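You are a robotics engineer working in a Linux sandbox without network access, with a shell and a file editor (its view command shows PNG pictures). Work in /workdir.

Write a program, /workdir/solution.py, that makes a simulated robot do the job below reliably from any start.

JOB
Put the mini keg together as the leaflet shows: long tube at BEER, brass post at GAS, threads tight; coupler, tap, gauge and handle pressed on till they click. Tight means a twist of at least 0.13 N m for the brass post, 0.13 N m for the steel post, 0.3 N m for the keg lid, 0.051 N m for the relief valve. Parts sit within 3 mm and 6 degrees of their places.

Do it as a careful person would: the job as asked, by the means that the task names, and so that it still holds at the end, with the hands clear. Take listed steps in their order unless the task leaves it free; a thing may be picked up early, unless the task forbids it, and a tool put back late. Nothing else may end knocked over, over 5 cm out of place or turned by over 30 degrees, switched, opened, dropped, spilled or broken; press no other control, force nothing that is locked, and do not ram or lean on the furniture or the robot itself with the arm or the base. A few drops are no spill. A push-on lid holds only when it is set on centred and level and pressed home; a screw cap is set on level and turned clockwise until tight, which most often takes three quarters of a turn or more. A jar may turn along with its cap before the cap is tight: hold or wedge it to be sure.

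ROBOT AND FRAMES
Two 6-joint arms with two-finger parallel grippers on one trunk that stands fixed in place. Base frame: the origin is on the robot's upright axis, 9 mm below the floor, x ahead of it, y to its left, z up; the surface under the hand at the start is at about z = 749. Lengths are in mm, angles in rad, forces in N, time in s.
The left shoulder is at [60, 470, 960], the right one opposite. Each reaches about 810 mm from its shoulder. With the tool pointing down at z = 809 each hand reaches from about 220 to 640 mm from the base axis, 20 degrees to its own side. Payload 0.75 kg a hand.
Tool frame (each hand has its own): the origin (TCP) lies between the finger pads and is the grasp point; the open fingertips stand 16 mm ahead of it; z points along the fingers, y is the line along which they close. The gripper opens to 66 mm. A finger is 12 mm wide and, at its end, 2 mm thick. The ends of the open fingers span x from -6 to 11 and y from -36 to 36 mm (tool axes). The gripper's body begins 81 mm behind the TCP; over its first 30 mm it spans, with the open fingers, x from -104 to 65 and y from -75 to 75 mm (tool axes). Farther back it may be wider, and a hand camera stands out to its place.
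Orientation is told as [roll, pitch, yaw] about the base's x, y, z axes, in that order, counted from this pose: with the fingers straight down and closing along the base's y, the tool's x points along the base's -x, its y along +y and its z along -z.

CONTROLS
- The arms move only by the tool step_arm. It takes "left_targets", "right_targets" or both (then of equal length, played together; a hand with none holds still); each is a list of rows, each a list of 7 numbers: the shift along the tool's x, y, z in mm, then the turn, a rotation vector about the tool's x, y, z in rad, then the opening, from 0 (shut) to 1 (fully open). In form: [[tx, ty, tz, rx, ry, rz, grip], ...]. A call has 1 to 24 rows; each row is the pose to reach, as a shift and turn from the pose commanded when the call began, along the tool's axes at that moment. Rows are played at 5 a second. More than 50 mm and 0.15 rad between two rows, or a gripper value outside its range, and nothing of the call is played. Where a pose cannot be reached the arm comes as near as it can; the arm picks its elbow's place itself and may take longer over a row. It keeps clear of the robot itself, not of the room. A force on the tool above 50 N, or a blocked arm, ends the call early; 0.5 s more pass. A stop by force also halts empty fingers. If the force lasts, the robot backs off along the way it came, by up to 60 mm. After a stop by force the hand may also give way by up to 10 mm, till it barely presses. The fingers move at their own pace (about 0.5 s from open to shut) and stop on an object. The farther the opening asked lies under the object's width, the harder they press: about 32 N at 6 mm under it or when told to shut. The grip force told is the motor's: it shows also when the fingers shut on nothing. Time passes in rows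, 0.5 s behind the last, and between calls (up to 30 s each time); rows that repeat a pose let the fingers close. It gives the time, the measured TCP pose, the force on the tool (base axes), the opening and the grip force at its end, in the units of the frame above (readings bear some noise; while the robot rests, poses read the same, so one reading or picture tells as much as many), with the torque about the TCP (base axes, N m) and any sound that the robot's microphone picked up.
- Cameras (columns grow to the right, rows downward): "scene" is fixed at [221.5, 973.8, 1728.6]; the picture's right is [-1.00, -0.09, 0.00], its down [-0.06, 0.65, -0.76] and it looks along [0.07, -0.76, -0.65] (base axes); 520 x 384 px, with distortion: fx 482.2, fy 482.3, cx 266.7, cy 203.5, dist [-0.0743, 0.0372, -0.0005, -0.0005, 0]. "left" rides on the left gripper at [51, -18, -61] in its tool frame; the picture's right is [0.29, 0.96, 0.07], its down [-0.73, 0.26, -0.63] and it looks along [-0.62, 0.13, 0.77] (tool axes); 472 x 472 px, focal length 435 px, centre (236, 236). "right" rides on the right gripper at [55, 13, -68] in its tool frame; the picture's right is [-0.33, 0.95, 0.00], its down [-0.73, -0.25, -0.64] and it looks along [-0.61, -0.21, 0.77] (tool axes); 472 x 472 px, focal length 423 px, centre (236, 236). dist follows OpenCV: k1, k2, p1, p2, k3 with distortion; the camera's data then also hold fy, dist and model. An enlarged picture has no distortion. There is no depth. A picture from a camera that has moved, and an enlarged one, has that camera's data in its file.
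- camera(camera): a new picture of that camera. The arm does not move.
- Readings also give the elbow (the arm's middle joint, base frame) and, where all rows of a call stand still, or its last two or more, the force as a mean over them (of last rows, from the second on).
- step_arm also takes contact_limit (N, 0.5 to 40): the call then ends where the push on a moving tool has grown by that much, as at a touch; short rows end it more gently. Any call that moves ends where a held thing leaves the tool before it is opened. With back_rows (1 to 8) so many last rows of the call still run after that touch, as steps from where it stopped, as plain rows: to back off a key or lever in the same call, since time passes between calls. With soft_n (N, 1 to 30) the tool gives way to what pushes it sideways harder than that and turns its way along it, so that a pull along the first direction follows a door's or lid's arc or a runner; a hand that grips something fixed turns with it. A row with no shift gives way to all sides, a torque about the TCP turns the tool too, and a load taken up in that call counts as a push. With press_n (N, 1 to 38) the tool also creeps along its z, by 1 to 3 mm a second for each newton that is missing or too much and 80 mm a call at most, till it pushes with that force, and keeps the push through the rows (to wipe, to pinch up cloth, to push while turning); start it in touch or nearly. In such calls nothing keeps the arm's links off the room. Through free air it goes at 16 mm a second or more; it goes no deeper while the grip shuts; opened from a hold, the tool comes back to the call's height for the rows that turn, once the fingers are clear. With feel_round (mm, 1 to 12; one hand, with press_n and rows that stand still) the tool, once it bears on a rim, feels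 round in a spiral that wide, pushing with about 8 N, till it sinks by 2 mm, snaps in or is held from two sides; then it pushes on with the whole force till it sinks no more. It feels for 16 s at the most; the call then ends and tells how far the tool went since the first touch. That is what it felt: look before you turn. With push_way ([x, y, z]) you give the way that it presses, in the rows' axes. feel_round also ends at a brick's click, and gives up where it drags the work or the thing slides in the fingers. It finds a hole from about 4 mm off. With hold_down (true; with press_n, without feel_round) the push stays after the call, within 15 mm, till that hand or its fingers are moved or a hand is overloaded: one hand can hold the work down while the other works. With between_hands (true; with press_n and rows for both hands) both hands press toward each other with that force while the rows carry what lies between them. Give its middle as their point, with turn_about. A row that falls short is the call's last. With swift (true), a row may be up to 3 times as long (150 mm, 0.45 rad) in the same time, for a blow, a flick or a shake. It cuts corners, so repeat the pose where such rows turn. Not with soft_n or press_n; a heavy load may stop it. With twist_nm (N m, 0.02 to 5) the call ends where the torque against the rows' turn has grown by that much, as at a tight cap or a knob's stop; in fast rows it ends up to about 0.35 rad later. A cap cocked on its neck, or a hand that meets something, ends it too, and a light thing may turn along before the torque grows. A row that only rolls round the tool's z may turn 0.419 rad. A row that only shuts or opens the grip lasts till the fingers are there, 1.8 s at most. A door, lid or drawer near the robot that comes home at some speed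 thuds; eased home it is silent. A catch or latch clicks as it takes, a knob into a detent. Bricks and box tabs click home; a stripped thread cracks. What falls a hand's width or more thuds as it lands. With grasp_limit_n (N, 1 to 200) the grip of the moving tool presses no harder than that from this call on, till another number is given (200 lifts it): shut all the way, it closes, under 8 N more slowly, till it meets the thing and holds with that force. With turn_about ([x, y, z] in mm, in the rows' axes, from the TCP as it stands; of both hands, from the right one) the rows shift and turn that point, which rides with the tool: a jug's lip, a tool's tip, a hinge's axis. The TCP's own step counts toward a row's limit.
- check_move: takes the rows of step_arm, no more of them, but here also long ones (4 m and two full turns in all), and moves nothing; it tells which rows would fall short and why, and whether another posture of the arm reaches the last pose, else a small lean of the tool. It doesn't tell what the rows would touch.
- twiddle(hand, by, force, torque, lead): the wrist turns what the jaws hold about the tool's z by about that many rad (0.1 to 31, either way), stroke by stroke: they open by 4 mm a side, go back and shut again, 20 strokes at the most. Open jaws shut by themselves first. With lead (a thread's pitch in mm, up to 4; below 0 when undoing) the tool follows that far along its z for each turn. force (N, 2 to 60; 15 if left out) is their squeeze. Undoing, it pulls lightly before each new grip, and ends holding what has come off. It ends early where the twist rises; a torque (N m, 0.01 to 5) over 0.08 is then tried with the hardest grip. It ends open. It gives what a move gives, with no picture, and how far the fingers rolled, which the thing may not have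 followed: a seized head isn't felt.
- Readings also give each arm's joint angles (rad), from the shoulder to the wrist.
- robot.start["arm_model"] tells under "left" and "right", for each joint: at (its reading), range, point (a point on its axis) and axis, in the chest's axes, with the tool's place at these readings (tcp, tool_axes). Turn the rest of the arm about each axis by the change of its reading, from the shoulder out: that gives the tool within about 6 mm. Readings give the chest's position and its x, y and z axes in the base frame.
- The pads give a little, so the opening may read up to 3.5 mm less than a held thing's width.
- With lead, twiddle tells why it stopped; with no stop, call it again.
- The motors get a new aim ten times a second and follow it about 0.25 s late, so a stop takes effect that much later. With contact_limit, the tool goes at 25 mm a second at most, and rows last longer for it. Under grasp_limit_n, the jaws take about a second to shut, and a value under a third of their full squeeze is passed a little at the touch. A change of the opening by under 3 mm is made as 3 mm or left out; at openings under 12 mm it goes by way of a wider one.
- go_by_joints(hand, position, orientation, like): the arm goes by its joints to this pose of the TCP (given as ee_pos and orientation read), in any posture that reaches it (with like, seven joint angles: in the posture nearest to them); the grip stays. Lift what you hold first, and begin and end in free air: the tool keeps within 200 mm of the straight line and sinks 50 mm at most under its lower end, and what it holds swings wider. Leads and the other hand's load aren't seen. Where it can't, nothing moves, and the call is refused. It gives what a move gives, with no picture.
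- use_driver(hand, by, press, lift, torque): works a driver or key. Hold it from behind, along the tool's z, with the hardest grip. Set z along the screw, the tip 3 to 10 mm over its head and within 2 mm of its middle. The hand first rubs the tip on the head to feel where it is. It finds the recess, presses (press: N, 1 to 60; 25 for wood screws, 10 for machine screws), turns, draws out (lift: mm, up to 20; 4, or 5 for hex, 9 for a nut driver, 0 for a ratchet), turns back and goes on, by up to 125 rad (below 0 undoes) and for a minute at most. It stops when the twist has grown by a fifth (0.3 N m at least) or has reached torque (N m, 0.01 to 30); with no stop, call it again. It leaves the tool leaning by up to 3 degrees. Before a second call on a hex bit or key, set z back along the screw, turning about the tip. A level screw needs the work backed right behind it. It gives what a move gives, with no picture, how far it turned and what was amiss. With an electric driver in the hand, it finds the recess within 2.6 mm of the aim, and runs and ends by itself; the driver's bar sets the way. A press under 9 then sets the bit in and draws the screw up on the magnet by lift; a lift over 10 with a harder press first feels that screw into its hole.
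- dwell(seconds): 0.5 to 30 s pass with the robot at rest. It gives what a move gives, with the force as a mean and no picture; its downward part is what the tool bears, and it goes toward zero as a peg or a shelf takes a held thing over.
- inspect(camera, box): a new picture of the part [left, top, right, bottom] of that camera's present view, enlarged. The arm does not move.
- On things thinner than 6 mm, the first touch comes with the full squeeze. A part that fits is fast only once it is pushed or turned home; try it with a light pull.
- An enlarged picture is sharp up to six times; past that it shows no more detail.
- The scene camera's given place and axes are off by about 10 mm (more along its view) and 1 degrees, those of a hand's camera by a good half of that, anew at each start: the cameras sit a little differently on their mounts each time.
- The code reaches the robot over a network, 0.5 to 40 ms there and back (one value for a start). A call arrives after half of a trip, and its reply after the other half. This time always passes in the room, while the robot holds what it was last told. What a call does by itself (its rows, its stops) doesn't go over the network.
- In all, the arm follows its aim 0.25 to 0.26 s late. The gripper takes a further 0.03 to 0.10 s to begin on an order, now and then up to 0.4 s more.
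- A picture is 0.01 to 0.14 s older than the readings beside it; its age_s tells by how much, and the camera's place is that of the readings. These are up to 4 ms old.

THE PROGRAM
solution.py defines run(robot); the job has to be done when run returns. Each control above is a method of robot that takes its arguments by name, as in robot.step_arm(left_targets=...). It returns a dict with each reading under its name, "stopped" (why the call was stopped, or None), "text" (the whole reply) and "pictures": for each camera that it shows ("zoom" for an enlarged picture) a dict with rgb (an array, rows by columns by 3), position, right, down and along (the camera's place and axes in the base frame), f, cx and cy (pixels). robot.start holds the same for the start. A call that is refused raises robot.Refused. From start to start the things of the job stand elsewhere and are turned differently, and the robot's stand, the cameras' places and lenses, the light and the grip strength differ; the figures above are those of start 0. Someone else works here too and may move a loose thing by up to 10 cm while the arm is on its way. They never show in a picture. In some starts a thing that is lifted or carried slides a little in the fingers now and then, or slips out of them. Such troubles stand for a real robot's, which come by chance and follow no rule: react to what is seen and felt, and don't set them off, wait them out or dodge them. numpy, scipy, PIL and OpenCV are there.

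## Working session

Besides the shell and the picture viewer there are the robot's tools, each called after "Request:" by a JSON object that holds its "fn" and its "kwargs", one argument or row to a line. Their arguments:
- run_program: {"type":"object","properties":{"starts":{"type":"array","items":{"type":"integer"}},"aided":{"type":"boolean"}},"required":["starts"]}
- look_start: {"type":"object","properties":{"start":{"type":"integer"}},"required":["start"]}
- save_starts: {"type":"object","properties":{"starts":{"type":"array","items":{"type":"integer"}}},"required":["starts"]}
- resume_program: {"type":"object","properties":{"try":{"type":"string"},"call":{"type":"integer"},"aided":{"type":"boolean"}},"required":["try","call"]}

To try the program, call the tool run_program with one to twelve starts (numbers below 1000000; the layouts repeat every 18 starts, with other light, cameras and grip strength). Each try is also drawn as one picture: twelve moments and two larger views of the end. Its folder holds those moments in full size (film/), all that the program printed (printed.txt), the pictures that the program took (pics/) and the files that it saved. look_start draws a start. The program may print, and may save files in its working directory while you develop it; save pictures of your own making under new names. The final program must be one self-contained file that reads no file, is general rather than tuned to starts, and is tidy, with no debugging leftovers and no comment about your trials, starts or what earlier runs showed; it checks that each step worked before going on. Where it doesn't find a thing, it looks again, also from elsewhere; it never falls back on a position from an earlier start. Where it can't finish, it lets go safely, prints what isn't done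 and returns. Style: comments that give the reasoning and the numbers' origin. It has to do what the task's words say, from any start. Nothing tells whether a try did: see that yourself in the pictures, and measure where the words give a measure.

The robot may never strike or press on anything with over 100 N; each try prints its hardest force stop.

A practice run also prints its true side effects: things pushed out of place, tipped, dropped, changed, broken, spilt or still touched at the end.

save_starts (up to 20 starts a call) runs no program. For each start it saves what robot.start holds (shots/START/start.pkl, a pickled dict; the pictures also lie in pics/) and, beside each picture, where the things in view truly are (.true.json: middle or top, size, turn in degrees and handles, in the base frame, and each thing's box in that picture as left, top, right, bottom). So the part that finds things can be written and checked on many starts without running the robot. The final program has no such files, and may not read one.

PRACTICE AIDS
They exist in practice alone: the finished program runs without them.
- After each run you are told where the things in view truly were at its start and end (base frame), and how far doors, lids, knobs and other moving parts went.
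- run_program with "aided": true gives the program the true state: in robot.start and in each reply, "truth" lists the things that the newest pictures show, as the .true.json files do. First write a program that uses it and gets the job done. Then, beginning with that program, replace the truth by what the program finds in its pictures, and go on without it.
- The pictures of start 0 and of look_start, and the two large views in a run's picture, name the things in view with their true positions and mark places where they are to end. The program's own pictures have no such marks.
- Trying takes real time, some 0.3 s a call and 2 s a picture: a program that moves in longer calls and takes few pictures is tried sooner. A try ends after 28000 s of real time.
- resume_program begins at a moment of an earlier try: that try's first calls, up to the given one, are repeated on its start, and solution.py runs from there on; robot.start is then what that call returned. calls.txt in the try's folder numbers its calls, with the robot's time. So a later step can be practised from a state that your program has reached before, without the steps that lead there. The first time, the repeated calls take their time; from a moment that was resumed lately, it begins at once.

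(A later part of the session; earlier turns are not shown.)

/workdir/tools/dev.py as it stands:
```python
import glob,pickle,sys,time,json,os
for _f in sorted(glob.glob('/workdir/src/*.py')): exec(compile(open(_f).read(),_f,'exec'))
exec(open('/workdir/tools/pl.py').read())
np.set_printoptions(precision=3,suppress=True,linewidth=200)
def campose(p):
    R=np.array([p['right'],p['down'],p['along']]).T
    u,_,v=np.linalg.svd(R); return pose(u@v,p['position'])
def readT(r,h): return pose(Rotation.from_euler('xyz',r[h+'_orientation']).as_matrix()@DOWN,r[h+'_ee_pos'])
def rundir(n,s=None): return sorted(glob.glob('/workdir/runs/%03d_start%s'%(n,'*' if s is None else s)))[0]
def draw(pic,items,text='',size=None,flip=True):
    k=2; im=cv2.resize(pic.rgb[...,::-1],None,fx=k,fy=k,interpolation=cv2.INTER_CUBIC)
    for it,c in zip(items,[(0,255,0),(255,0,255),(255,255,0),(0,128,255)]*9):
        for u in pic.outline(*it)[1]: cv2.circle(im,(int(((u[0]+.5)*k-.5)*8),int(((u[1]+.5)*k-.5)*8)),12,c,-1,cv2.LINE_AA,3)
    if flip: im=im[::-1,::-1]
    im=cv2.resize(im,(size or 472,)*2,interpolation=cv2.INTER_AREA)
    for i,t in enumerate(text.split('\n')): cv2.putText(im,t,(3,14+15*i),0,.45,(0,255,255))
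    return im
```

View /tmp/m.png

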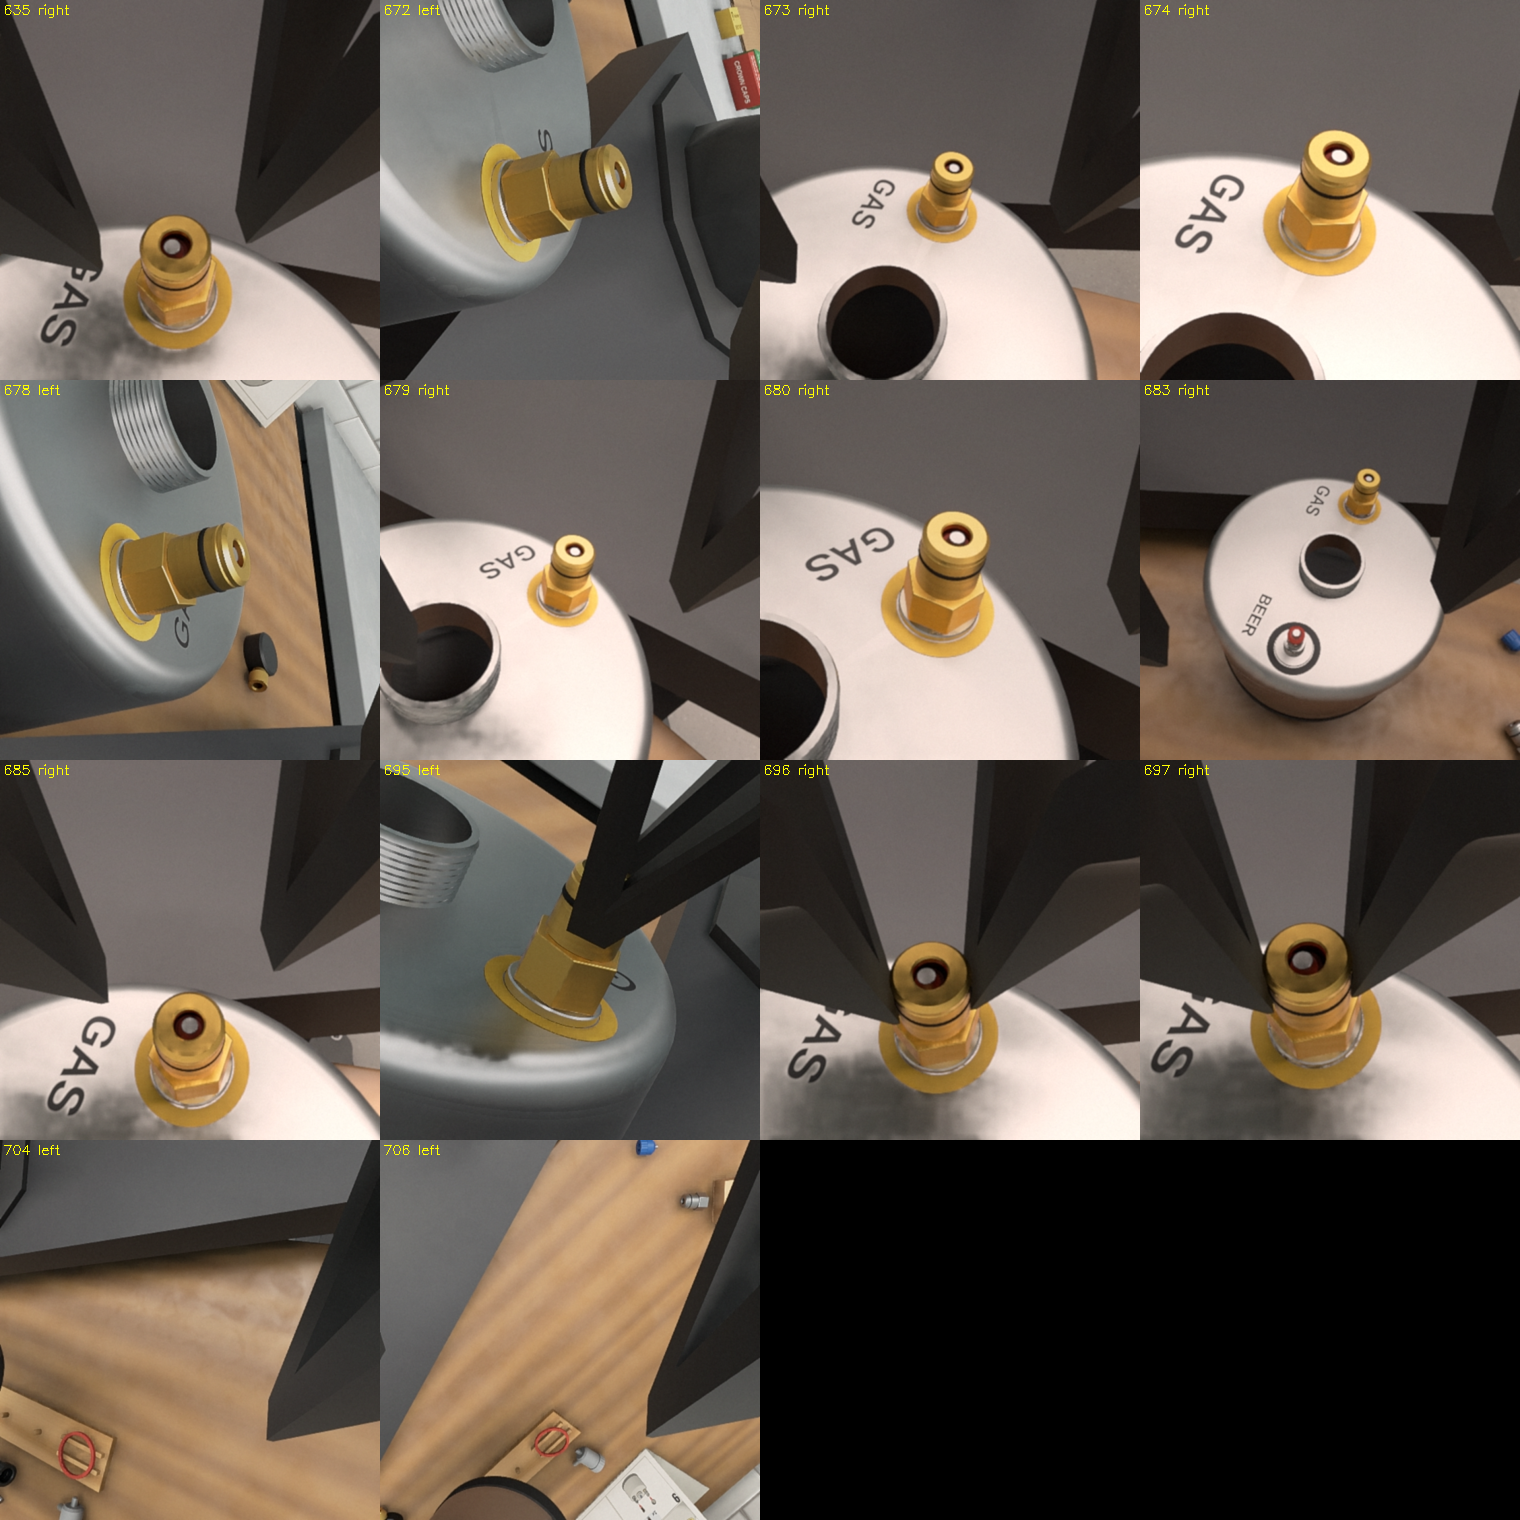

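```bash
cd /workdir; python3 - <<'E'
import pickle
c=pickle.load(open('runs/052_start80/calls.pkl','rb'))
print(type(c),len(c)); print(c[634] if not isinstance(c,dict) else list(c)[:5])
E
grep -n "TRUTH" runs/052_start80/log.txt | tail -5; sed -n 1,60p exp/job.py; cat tools/tightplot.py
```

```text
<class 'tuple'> 2
186:#370 652 TRUTH keg [([281.0, -85.0, 815.0], 12.0, 0, [733.0, 896.0])]
224:#436 723 TRUTH poppet [([480.0, 141.0, 770.0], -61.0, 0, [757.0, 783.0]), ([219.0, -100.0, 900.0], -116.0, 0, [886.0, 913.0])]
225:#436 723 TRUTH keg [([281.0, -85.0, 815.0], 12.0, 0, [733.0, 896.0])]
255:#491 779 TRUTH poppet [([343.0, -72.0, 900.0], -76.0, 0, [886.0, 913.0]), ([219.0, -100.0, 900.0], -116.0, 0, [886.0, 913.0])]
256:#491 779 TRUTH keg [([281.0, -85.0, 815.0], 12.0, 0, [733.0, 896.0])]
TN={'short tube':'short gas tube','long tube':'long dip tube','poppet':'poppet','brass post':'brass post','steel post':'steel post','seal':'lid seal','lid':'keg lid','valve':'relief valve','coupler':'gas coupler','tap':'beer tap','gauge':'pressure gauge','handle':'tap handle','keg':'mini keg'}
STOP=None
def tr(robot,*names):
    if not robot.truth: return
    robot.camera(camera='scene')
    for n in names: log('TRUTH',n,[(t['centre'],t['yaw'],t['tilt'],t['foot_top_z']) for t in robot.truth.get(TN[n],[])])
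def main(robot,room):
    if room is None:
        room=Room(); [Arm(robot,s,room) for s in('left','right')]; room.stage=0
    try:
        if room.stage<1: persist(room,calibrate); room.stage=1; checkpoint('cal',room)
        if room.stage<2:
            persist(room,find_parts); room.stage=2; checkpoint('found',room)
            miss=[p.name for p in room.parts if p not in room.things]
            if miss: print('missing',miss)
        if STOP=='found': return
        if room.stage<3: persist(room,place_keg); room.stage=3; tr(robot,'keg'); checkpoint('keg',room)
        if STOP=='keg': return
        for i,part in enumerate(room.parts):
            if part.done: continue
            log('=====',part.name); persist(room,fit_up_to,part); tr(robot,part.name,'keg'); checkpoint('p%d'%i,room)
            if STOP==i: return
        print('DONE')
    except Trouble as t: print('GAVE UP',t,room.at_work and room.at_work.name)
    withdraw(room)
exec(open('/workdir/tools/ck2.py').read())
import sys,glob,re
names=['brass','steel','lid','valve']; need=[.13,.13,.3,.051]
ds=[d for run in sys.argv[1:] for d in sorted(glob.glob('/workdir/runs/%s_start*'%run))]
w,h=150,200
img=np.full((4*h,len(ds)*w,3),255,np.uint8)
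for j,d in enumerate(ds):
    seq=[];k={}; C={c[0]:c for c in pickle.load(open(d+'/calls.pkl','rb'))[0]}
    for l in open(d+'/log.txt'):
        ws=l.split()
        if ' tighten ' in l:
            _,_,a,r=C[int(ws[0][1:])]; s=a['hand']; Rr=Rotation.from_euler('xyz',r[s+'_orientation']).as_matrix()@DOWN
            sg=1 if s=='left' else -1; ch=Chain(np.array([60,470.*sg,960])); cmd=np.delete(a['like'],2)*[-sg,1,1,-sg,1,-sg]
            q=ch.nearest(pose(Rr,r[s+'_ee_pos']),cmd)
            seq.append((-float(re.search(r'\[(.*?)\]',l)[1].split()[5]),-Rr[:,2]@r[s+'_torque'],10*(cmd-q)[5]))
        if ' stroke ' in l and seq:
            i=names.index(ws[3]); top=[.6,.6,.9,.4][i]; k[i]=k.get(i,-1)+1
            P=lambda a,t:(int(j*w+5+a/max(0.8,seq[-1][0])*(w-10)),int((i+1)*h-10-t/top*(h-12)))
            cv2.line(img,P(0,0),P(.8,0),(150,150,150)); cv2.line(img,P(0,need[i]),P(.8,need[i]),(0,180,0)); cv2.line(img,P(0,0),P(0,top),(150,150,150))
            for m,c in ((1,(160,160,255)),(2,(220,0,0) if k[i]==0 else (0,0,0))):
                for a,b in zip(seq,seq[1:]): cv2.line(img,P(a[0],a[m]),P(b[0],b[m]),c,1,cv2.LINE_AA)
            cv2.putText(img,d.split('start')[1]+' '+ws[3],(j*w+20,i*h+12),0,.4,(0,0,0)); seq=[]
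cv2.imwrite('/tmp/m.png',img)Traceback (most recent call last):
  File "<stdin>", line 3, in <module>
IndexError: tuple index out of range
```

```bash
cd /workdir; python3 tools/pics.py 052:80 4 380 551 565 577 589 635 671 673 677; cp /tmp/m.png /tmp/m1.png; python3 tools/tightplot.py 052
```

```text
8
```

View /tmp/m1.png

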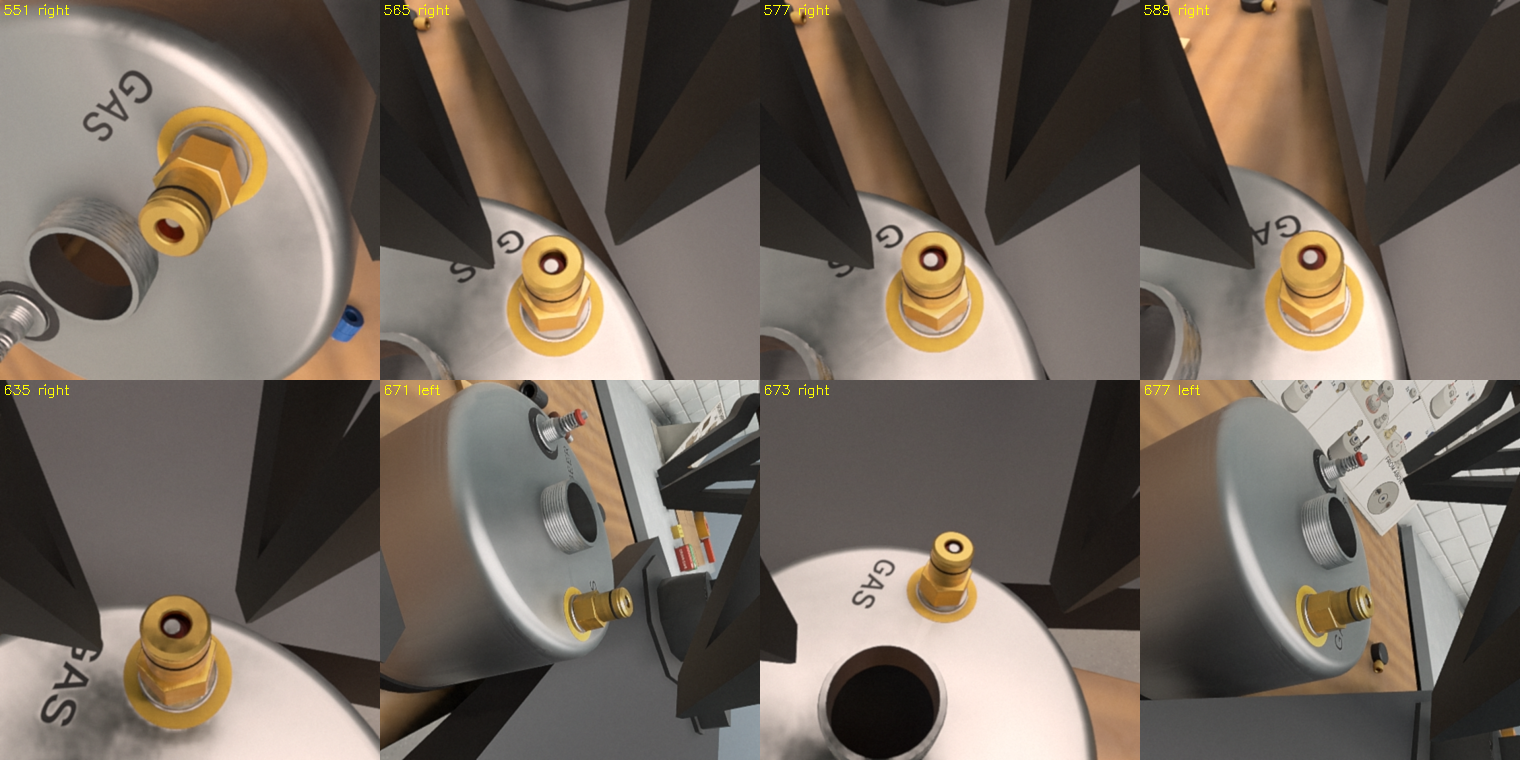

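View /tmp/m.png

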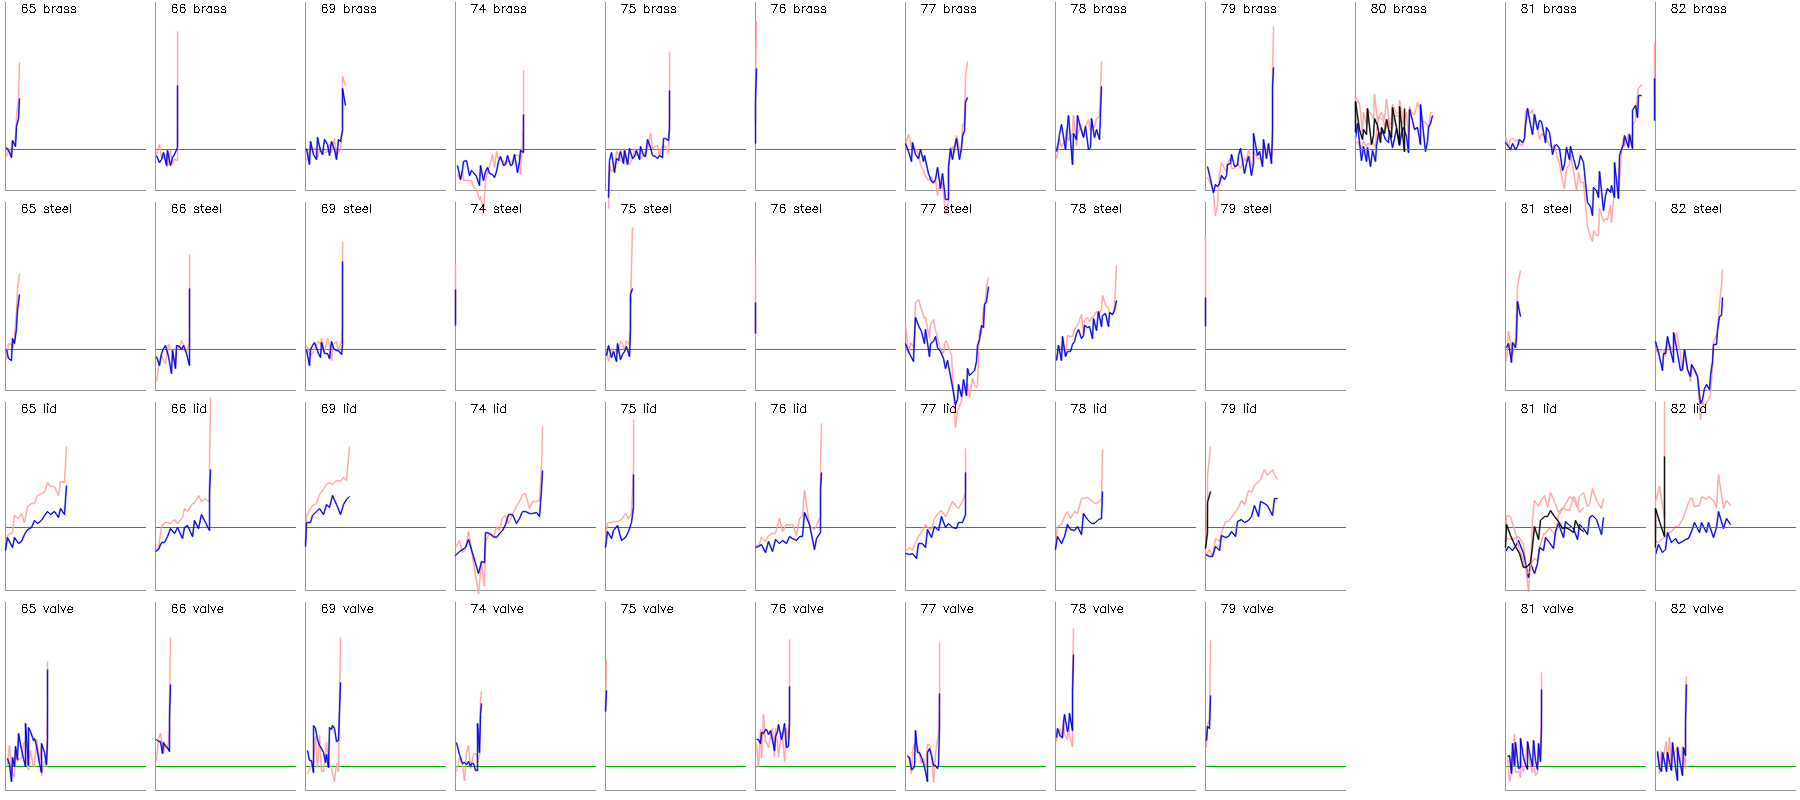

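```bash
cd /workdir
cat tools/ck2.py; cat src/30_picture.py | sed -n 60,189p; tools/L 052 81 1000 1300 | grep -v "aim\| in \[" | cut -c1-150 | grep -n "lid\|keg\|tighten" | tail -90
```

```text
exec(open('/workdir/tools/ck.py').read())
import time
log=lambda *a:print(*[round(float(x),2) if isinstance(x,(float,np.floating)) else x for x in a])
def fresh(path):
    room=ck(path)
    room.parts[:2]=sorted(room.parts[:2],key=lambda p:p.name)
    for i,old in enumerate(room.parts):
        new=Part(SEATS[i],room.scale); new.T=old.T; old.__dict__=new.__dict__
    return room
def at_call(run,cp,n):
    """room as believed at picture call n"""
    room=fresh('%s/ck_%s.pkl'%(run,cp)); a,b=run.split('_start'); d,C,looks,F=load_run(a+':'+b)
    r=[c[3] for k,c in sorted(C.items()) if k<=n and 'left_ee_pos' in c[3]][-1]
    for arm in room.arms: arm.held=None; arm.read(r)
    left=list(room.parts); room.forget(*room.parts)
    for name,T,h in looks[n]['things']:
        if name=='keg': room.keg.T=T
        p=next((p for p in left if p.name==name),None)
        if p:
            left.remove(p); p.T=T; p.in_hand=None; room.things.append(p)
            if h: arm=min(room.arms,key=lambda a:norm(a.tool[:3,3]-p.centre)); arm.held=p; p.in_hand=inv(arm.tool)@T
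    return room,(lambda *ns:[get_pic(looks,F,k) for k in ns])
def why(room,p,k=3):
    g=Grasps(room,p); T=p.T@g.poses
    for arm in room.arms:
        c,J=reach_costs(arm,T,opening_for(g.widths),LIFT,room.things+['table']); ok=np.flatnonzero(np.isfinite(c)); print(arm.side,len(ok),sorted(set(np.degrees(np.arccos(-g.poses[ok,2,2])).round().tolist())))
        if len(ok):
            b=arm.balls(J[ok],opening_for(g.widths[ok])); b[...,3]+=np.where(b[...,3]>0,6,0)
            G={t if t=='table' else t.name:room.clearance(b,[o for o in room.things+['table'] if o is not t]) for t in room.things+['table'] if t is not p}
            m=np.min(list(G.values()),0)
            for i in np.argsort(-m)[:k]: print('   ',c[ok[i]].round(1),np.degrees(np.arccos(-g.poses[ok[i],2,2])).round(),apply(g.poses[ok[i]],PINCH).round(),{n:float(v[i].round(1)) for n,v in G.items() if v[i]<8})
            c2,_=reach_costs(arm,T,opening_for(g.widths),LIFT,[p]); print('  free',np.isfinite(c2).sum())
        rows = rows[unhidden(lifted, eye, shape) & unhidden(apply(T, lifted), self.eye, others)]
        points = apply(T, rows[:, :3])
        pixels = self.project(points)
        along = (self.project(apply(T, rows[:, :3] + 0.05 * rows[:, 3:6])) - pixels) / 0.05
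        shortened = np.minimum(norm(along) * norm(points - self.eye) / self.f, 1)  # edges seen end-on count less
        return points, pixels, unit(along)[:, ::-1] * [1, -1], rows[:, 9] * shortened

    def nearest_edges(self, pixels, normals, reach):
        """For each pixel, the offset along its normal to the likeliest edge, and that edge's clarity."""
        half = int(2.5 * reach) + 2
        steps = np.arange(-half, half + 1)
        grid = (pixels[:, None] + steps[:, None] * normals[:, None]).astype(np.float32)
        gx, gy = (cv2.remap(slope, grid, None, cv2.INTER_LINEAR) for slope in self.slopes)
        nx, ny = normals[:, 0, None, None], normals[:, 1, None, None]
        across, along = norm(gx * nx + gy * ny), norm(gx * ny - gy * nx)
        left, mid, right = across[:, :-2], across[:, 1:-1], across[:, 2:]
        strength = np.maximum(mid - 1.5 * along[:, 1:-1], 0) * (mid >= left) * (mid > right) * self.shows(grid[:, 1:-1])
        clarity = strength ** 2 / (strength ** 2 + 2.0 ** 2)  # grain gives slopes of about 1 level a pixel
        best = np.argmax(clarity * strength ** 0.3 * np.exp(-0.5 * (steps[1:-1] / reach) ** 2), 1)
        pick = np.arange(len(pixels)), best
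        bend = np.minimum(left[pick] - 2 * mid[pick] + right[pick], -1e-6)
        return steps[1:-1][best] + np.clip(0.5 * (left[pick] - right[pick]) / bend, -0.5, 0.5), clarity[pick]

    def edge_maps(self, cell):
        """Edge clarity for eight directions on a grid of that many pixels; unseen places are indifferent."""
        if cell not in self.cache:
            gx, gy = self.slopes
            xx, xy, yy = ((a * b).sum(2) for a, b in ((gx, gx), (gx, gy), (gy, gy)))
            maps = []
            for angle in np.arange(8) * np.pi / 8:
                c, s = float(np.cos(angle)), float(np.sin(angle))
                across = np.maximum(c * c * xx + 2 * c * s * xy + s * s * yy, 0)
                strength = np.maximum(np.sqrt(across) - 2 * np.sqrt(np.abs(xx + yy - across)), 0)
                clarity = cv2.dilate(strength ** 2 / (strength ** 2 + 3.0 ** 2), np.ones((cell | 1, cell | 1), np.uint8))
                clarity[self.free == 0] = UNSEEN
                maps.append(self.coarse(clarity, cell))
            self.cache[cell] = np.array([np.pad(layer, FARTHEST_SLIDE + 1, constant_values=UNSEEN) for layer in maps])
        return self.cache[cell]

    def coarse(self, image, cell):
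        columns, rows = self.size // cell
        return cv2.resize(image[:rows * cell, :columns * cell], (columns, rows), interpolation=cv2.INTER_AREA)

    def pull(self, points, normals):
        """How fast each point's pixel moves along its normal when the point moves."""
        local = apply(inv(self.camera), points)
        rate = np.c_[normals, -(normals * local[:, :2]).sum(1) / local[:, 2]] * (self.f / local[:, 2:])
        return rate @ self.camera[:3, :3].T


class Fit:
    """A fitted pose, the share of its outline that lies on edges, and what the pictures tell of it."""

    def __init__(self, T, score=0.0, count=0, information=np.zeros((6, 6))):
        self.T, self.score, self.count, self.information = T, score, count, information


def spread(shift, turn, axes=np.eye(3)):
    """Information matrix of a pose known to these deviations along and about the axes."""
    both = np.kron(np.eye(2), axes)
    return both @ np.diag(np.r_[np.ones(3) * shift, np.ones(3) * turn] ** -2.0) @ both.T


def fit_outline(pictures, shape, T, prior, others=(), reaches=(5, 3, 2, 1.3, 1, 1), expected=None):
    """Move the shape till its outline lies on the pictures' edges.

    The search narrows over the rounds (reaches, in pixels). The prior holds the
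    pose near the expected one in the directions that the pictures leave open.
    """
    expected = T if expected is None else expected
    result = Fit(T)
    for reach in reaches:
        rates, offsets, weights, total = [], [], [], 0.0
        for picture in pictures:
            points, pixels, normals, weight = picture.outline(shape(picture) if callable(shape) else shape, T, others)
            if len(points):
                offset, clarity = picture.nearest_edges(pixels, normals, reach)
                pull = picture.pull(points, normals)
                rates.append(np.c_[pull, np.cross(points - T[:3, 3], pull)])
                offsets.append(offset)
                weights.append(weight * clarity)
                total += weight.sum()
        if total < 5:
            return Fit(T)
        rates, offsets, weights = np.vstack(rates), np.concatenate(offsets), np.concatenate(weights)
        step, away = np.zeros(6), difference(T, expected)
        for width in (1.5 * reach, 0.8 * reach, 0.5 * reach):
            w = weights / (1 + ((offsets - rates @ step) / width) ** 2) ** 2
            information = rates.T @ (rates * w[:, None]) / reach ** 2
            step = np.linalg.solve(information + prior, rates.T @ (w * offsets) / reach ** 2 - prior @ away)
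        T = nudged(T, step)
        score = weights @ np.exp(-0.5 * (offsets - rates @ step) ** 2) / total
        result = Fit(T, score, total, information)
    return result


def slide_scores(picture, shape, T, reach, others, cell):
    """How well the outline lies on edges when it is slid over the picture, by up to reach cells each way."""
    _, pixels, normals, weights = picture.outline(shape, T, others, gap_px=1.6 * cell)
    if weights.sum() < 4:
        return np.full((2 * reach + 1,) * 2, UNSEEN, np.float32)
    layers = np.round(np.arctan2(normals[:, 1], normals[:, 0]) * 8 / np.pi).astype(int) % 8
    windows = np.lib.stride_tricks.sliding_window_view(picture.edge_maps(cell), (2 * reach + 1,) * 2, axis=(1, 2))
    columns, rows = ((pixels + 0.5) // cell).astype(int).T + FARTHEST_SLIDE + 1 - reach
    return np.tensordot((weights / weights.sum()).astype(np.float32), windows[layers, rows, columns], 1)


def slide(picture, shape, T, reach_mm, others=(), cell=3, keep=1):
    """Slide the outline over the picture. Gives the best scores with their shifts in pixels."""
    reach = int(min(reach_mm / picture.mm_per_pixel(T[:3, 3]) / cell + 1, FARTHEST_SLIDE))
    scores = slide_scores(picture, shape, T, reach, others, cell)
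    rows, columns = np.nonzero(scores == cv2.dilate(scores, np.ones((5, 5), np.uint8)))
    order = np.argsort(1e-5 * np.hypot(rows - reach, columns - reach) - scores[rows, columns])[:keep]
    return [(scores[rows[i], columns[i]], cell * np.array([columns[i] - reach, rows[i] - reach])) for i in order]


def refine(pictures, shape, start, prior, others, expected=None):
    """The better of a narrow search, which keeps to the nearest edges, and a wide one."""
    return max((fit_outline(pictures, shape, start, prior, others, wide + (4, 3, 2, 1.3, 1, 1), expected)
                for wide in ((), (12, 9, 6))), key=lambda fit: fit.score)


def locate(pictures, shape, T, reach_mm, prior, others=()):
    """Fit a shape that may lie up to reach_mm from T. The first picture is the one that is searched."""
    first, best = pictures[0], Fit(T)
    cell = int(np.clip(reach_mm / first.mm_per_pixel(T[:3, 3]) / 10, 3, 6))
    for _, shift in slide(first, shape(first) if callable(shape) else shape, T, reach_mm, others, cell, keep=2):
        start = shifted(T, first.camera[:3, :2] @ shift * first.mm_per_pixel(T[:3, 3]))
        best = max(best, refine(pictures, shape, start, prior, others, T), key=lambda fit: fit.score)
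    return best
1:#1000 tighten 1 [0.00 -0.10 -0.00 0. 0. -0.00] [1.8 2. 5.3] 0.09 23.5
2:#1001 tighten 2 [0.00 -0.10 0.00 0.00 -0. -0.01] [0.4 -0.7 6.4] 0.18 23.5
3:#1002 tighten 3 [-0.00 -0.09 0.00 0. -0.00 -0.03] [0.4 0.8 5.6] 0.13 23.5
4:#1003 tighten 4 [0.00 -0.1 0.00 0.00 -0.00 -0.04] [0.8 1.1 6.4] 0.11 23.5
5:#1004 tighten 5 [-0.10 0.00 0.00 0.00 -0.00 -0.05] [2.4 1.8 6.8] 0.16 23.5
6:#1005 tighten 6 [-0.10 0.00 0.00 -0.00 -0.00 -0.06] [1.2 1.3 6.6] 0.24 23.5
7:#1006 tighten 7 [-0.10 0.00 0.00 -0.00 -0.00 -0.07] [1.3 0.6 6.2] 0.33 23.5
8:#1007 tighten 8 [-0.21 0.10 0.01 -0. -0.00 -0.08] [1. 0.9 6.1] 0.38 23.5
10:#1016 keg 0.74 458.17 [0.23 -0.56 -0.]
13:#1017 TRUTH keg [([328.0, -16.0, 830.0], -98.0, 0, [746.0, 913.0])]
21:#1039 keg 0.59 384.65 [0.27 0.00 0.]
24:#1046 keg 0.69 451.97 [-0.56 0.01 0.00]
27:#1054 keg 0.7 409.37 [0.27 -0.24 -0.]
30:#1066 keg 0.63 473.44 [-0.04 0.09 -0.00]
33:#1067 TRUTH keg [([328.0, -16.0, 830.0], -98.0, 0, [746.0, 913.0])]
35:#1068 ===== lid
37:#1073 examine lid 0.0 0 [0. 0. 0.] [-0.01 0.02 0.99]
38:#1076 keg 0.86 295.35 [-0.02 -0.04 0.]
49:#1138 lid 0.43 [0.79 0.43 0.99] 495.98 [499.32 438.34 758.01]
50:#1138 found lid 0.43 [499.32 438.34 758.01] [-0.00 0.03 0.99]
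51:#1142 examine lid 0.42 [0.81 0.42 0.99] [0.28 -0.01 0.56] [0.02 0.00 1.]
52:#1142 plan lid left 2.20 True tilt 0.17 58.21 [329.87 -11.60 905.91] 1.0
54:#1149 squeeze lid 57.1 58.21 [0.22 0.20 0.02]
55:#1156 keg 0.75 239.80 [0.37 -0.28 -0.00]
58:#1166 keg 0.79 217.65 [0.03 -0.02 0.00]
64:#1173 keg 0.79 220.58 [0.05 -0.28 -0.00]
67:#1184 keg 0.61 350.99 [-0.43 0.32 0.00]
68:#1184 on seat lid 0.58 472.57 0.99 [0.22 10.66 0.01 -3.13]
69:#1194 squeeze lid 57.1 58.21 [0.20 -0.09 -0.00]
70:#1196 stroke lid False 0 2.89 0.04 [0.60 -0.07 -3.62]
71:#1200 keg 0.86 94.52 [-0.62 -1.22 -0.00]
72:#1207 squeeze lid 57.7 58.21 [-0.70 0.19 0.79]
73:#1209 stroke lid False 0 2.89 0.05 [2.90 -0.11 -3.22]
74:#1213 keg 0.87 96.73 [-0.56 -1.73 -0.00]
75:#1220 squeeze lid 56.8 58.21 [-0.29 -0.00 -0.00]
76:#1222 stroke lid False 0 2.88 0.04 [1.26 0.05 -4.44]
77:#1226 keg 0.86 97.22 [-0.19 -1.21 -0.00]
78:#1238 squeeze lid 57.7 58.21 [-0.50 0.29 0.00]
80:#1240 stroke lid True 0 -1.76 -0.22 [0.16 -0.75 -2.45]
81:#1244 keg 0.85 105.08 [0.05 -0.43 0.00]
82:#1254 squeeze lid 57.1 58.21 [-0.20 0.09 0.00]
83:#1256 tighten 1 [0.09 -0.09 -0.00 -0.00 -0.00 -0.00] [1.8 2.6 2.3] 0.24 57.1
84:#1257 tighten 2 [0.39 0.00 -0.19 0. -0.00 -0.01] [3.1 5.1 12.9] 0.24 57.1
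85:#1258 tighten 3 [0.40 0.10 -0.19 0.00 -0.00 -0.04] [0.4 -0.4 10.5] 0.24 57.1
86:#1259 tighten 4 [0.29 0.10 -0.19 -0. -0.00 -0.05] [2.4 3.1 10.2] 0.25 57.1
87:#1260 tighten 5 [0.29 0.10 -0.18 0.00 -0.00 -0.07] [1.4 1.5 9.8] 0.25 57.1
88:#1261 tighten 6 [0.09 0.00 -0.68 0.00 -0.00 -0.10] [3.1 4.7 11.8] 0.21 57.1
89:#1262 tighten 7 [-0.40 0.10 -1.71 -0.00 0.00 -0.13] [-1.8 -2.1 10.7] -0.00 57.1
90:#1263 tighten 8 [-0.51 0.20 -2.00 -0.00 -0. -0.14] [1.4 2.9 9.2] 0.12 56.8
91:#1264 tighten 9 [-0.41 0.41 -2.19 -0.00 -0.00 -0.17] [1.4 3.7 6.4] 0.15 56.5
92:#1265 tighten 10 [-0.62 0.41 -2.2 -0.00 -0.00 -0.18] [-2. -3.3 1.4] 0.14 56.5
93:#1266 tighten 11 [-0.81 0.30 -2.21 -0.00 0. -0.19] [-2.7 -3. 2.3] 0.2 56.3
94:#1267 tighten 12 [-0.71 0.31 -2.20 -0.00 -0.00 -0.22] [2.1 2.2 7.4] 0.26 56.3
95:#1268 tighten 13 [-0.72 0.31 -2.20 -0.00 -0.00 -0.23] [-0.6 -2.8 4.9] 0.27 56.3
96:#1269 tighten 14 [-0.82 0.41 -2.21 -0.00 -0.00 -0.25] [-0.4 -1.9 3.1] 0.29 56.3
97:#1270 tighten 15 [-0.82 0.41 -2.20 -0.00 -0.00 -0.27] [-1.8 -1.2 2.3] 0.26 56.3
98:#1271 tighten 16 [-0.82 0.41 -2.20 -0.00 -0.00 -0.29] [-3. -5. 1.5] 0.26 56.3
99:#1272 tighten 17 [-1.12 0.20 -2.11 -0.00 -0.00 -0.30] [-2.8 -5.4 2.4] 0.35 56.3
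100:#1273 tighten 18 [-1.42 0.30 -2.11 -0.00 -0.00 -0.33] [-0.2 -0.9 5.2] 0.39 56.3
101:#1274 tighten 19 [-1.23 0.91 -2.08 0.00 -0.00 -0.34] [1.4 3.3 10.8] 0.40 56.3
102:#1275 tighten 20 [-1.43 0.90 -2.10 -0.00 -0.00 -0.36] [-2.3 -3. 4.1] 0.44 56.3
103:#1276 tighten 21 [-1.83 0.40 -2.32 -0.00 -0. -0.38] [-4.1 -6.5 2.7] 0.43 56.3
104:#1277 tighten 22 [-2.13 0.60 -2.31 -0.00 -0.00 -0.41] [0.5 -0.5 5.5] 0.39 56.3
105:#1278 tighten 23 [-2.23 0.70 -2.31 -0.00 -0.00 -0.42] [-0.4 -0.4 5.6] 0.44 56.3
106:#1279 tighten 24 [-2.04 1.21 -2.39 -0. -0.00 -0.44] [0.1 -0.1 6.3] 0.46 56.3
107:#1280 tighten 25 [-2.34 1.10 -2.31 -0.00 -0.00 -0.47] [-3.6 -6.4 1.7] 0.40 56.3
108:#1281 tighten 26 [-2.55 1.20 -2.30 -0.00 -0.00 -0.48] [0.4 -0.8 5.8] 0.41 56.3
109:#1282 tighten 27 [-2.34 1.10 -2.30 -0.00 -0.00 -0.50] [-0.4 -0.9 6.2] 0.48 56.3
110:#1283 tighten 28 [-2.55 1.30 -2.39 0. -0.00 -0.52] [0.3 -0.2 5.6] 0.42 56.3
111:#1284 tighten 29 [-2.55 1.50 -2.30 -0.00 -0.00 -0.55] [-0.1 0.6 4.] 0.39 56.3
112:#1285 tighten 30 [-2.55 1.60 -2.30 -0.00 -0.00 -0.56] [-0.7 -0.6 4.2] 0.43 56.3
113:#1285 stroke lid True 1 -2.27 0.43 [1.36 -4.51 -3.00]
114:#1289 keg 0.16 104.52 [1.41 -0.36 0.00]
115:#1289 keg 0.73 49.00 [-1.23 0.08 -0.24]
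116:#1297 squeeze lid 57.4 58.21 [-0.10 -0.00 0.]
117:#1299 tighten 1 [0.00 -0.1 -0.00 -0. -0. 0.] [1.8 1.9 3.5] 0.23 57.4
118:#1300 tighten 2 [0.10 0.00 -0.1 0. 0. -0.00] [2.6 4. 9.6] 0.35 57.4
```

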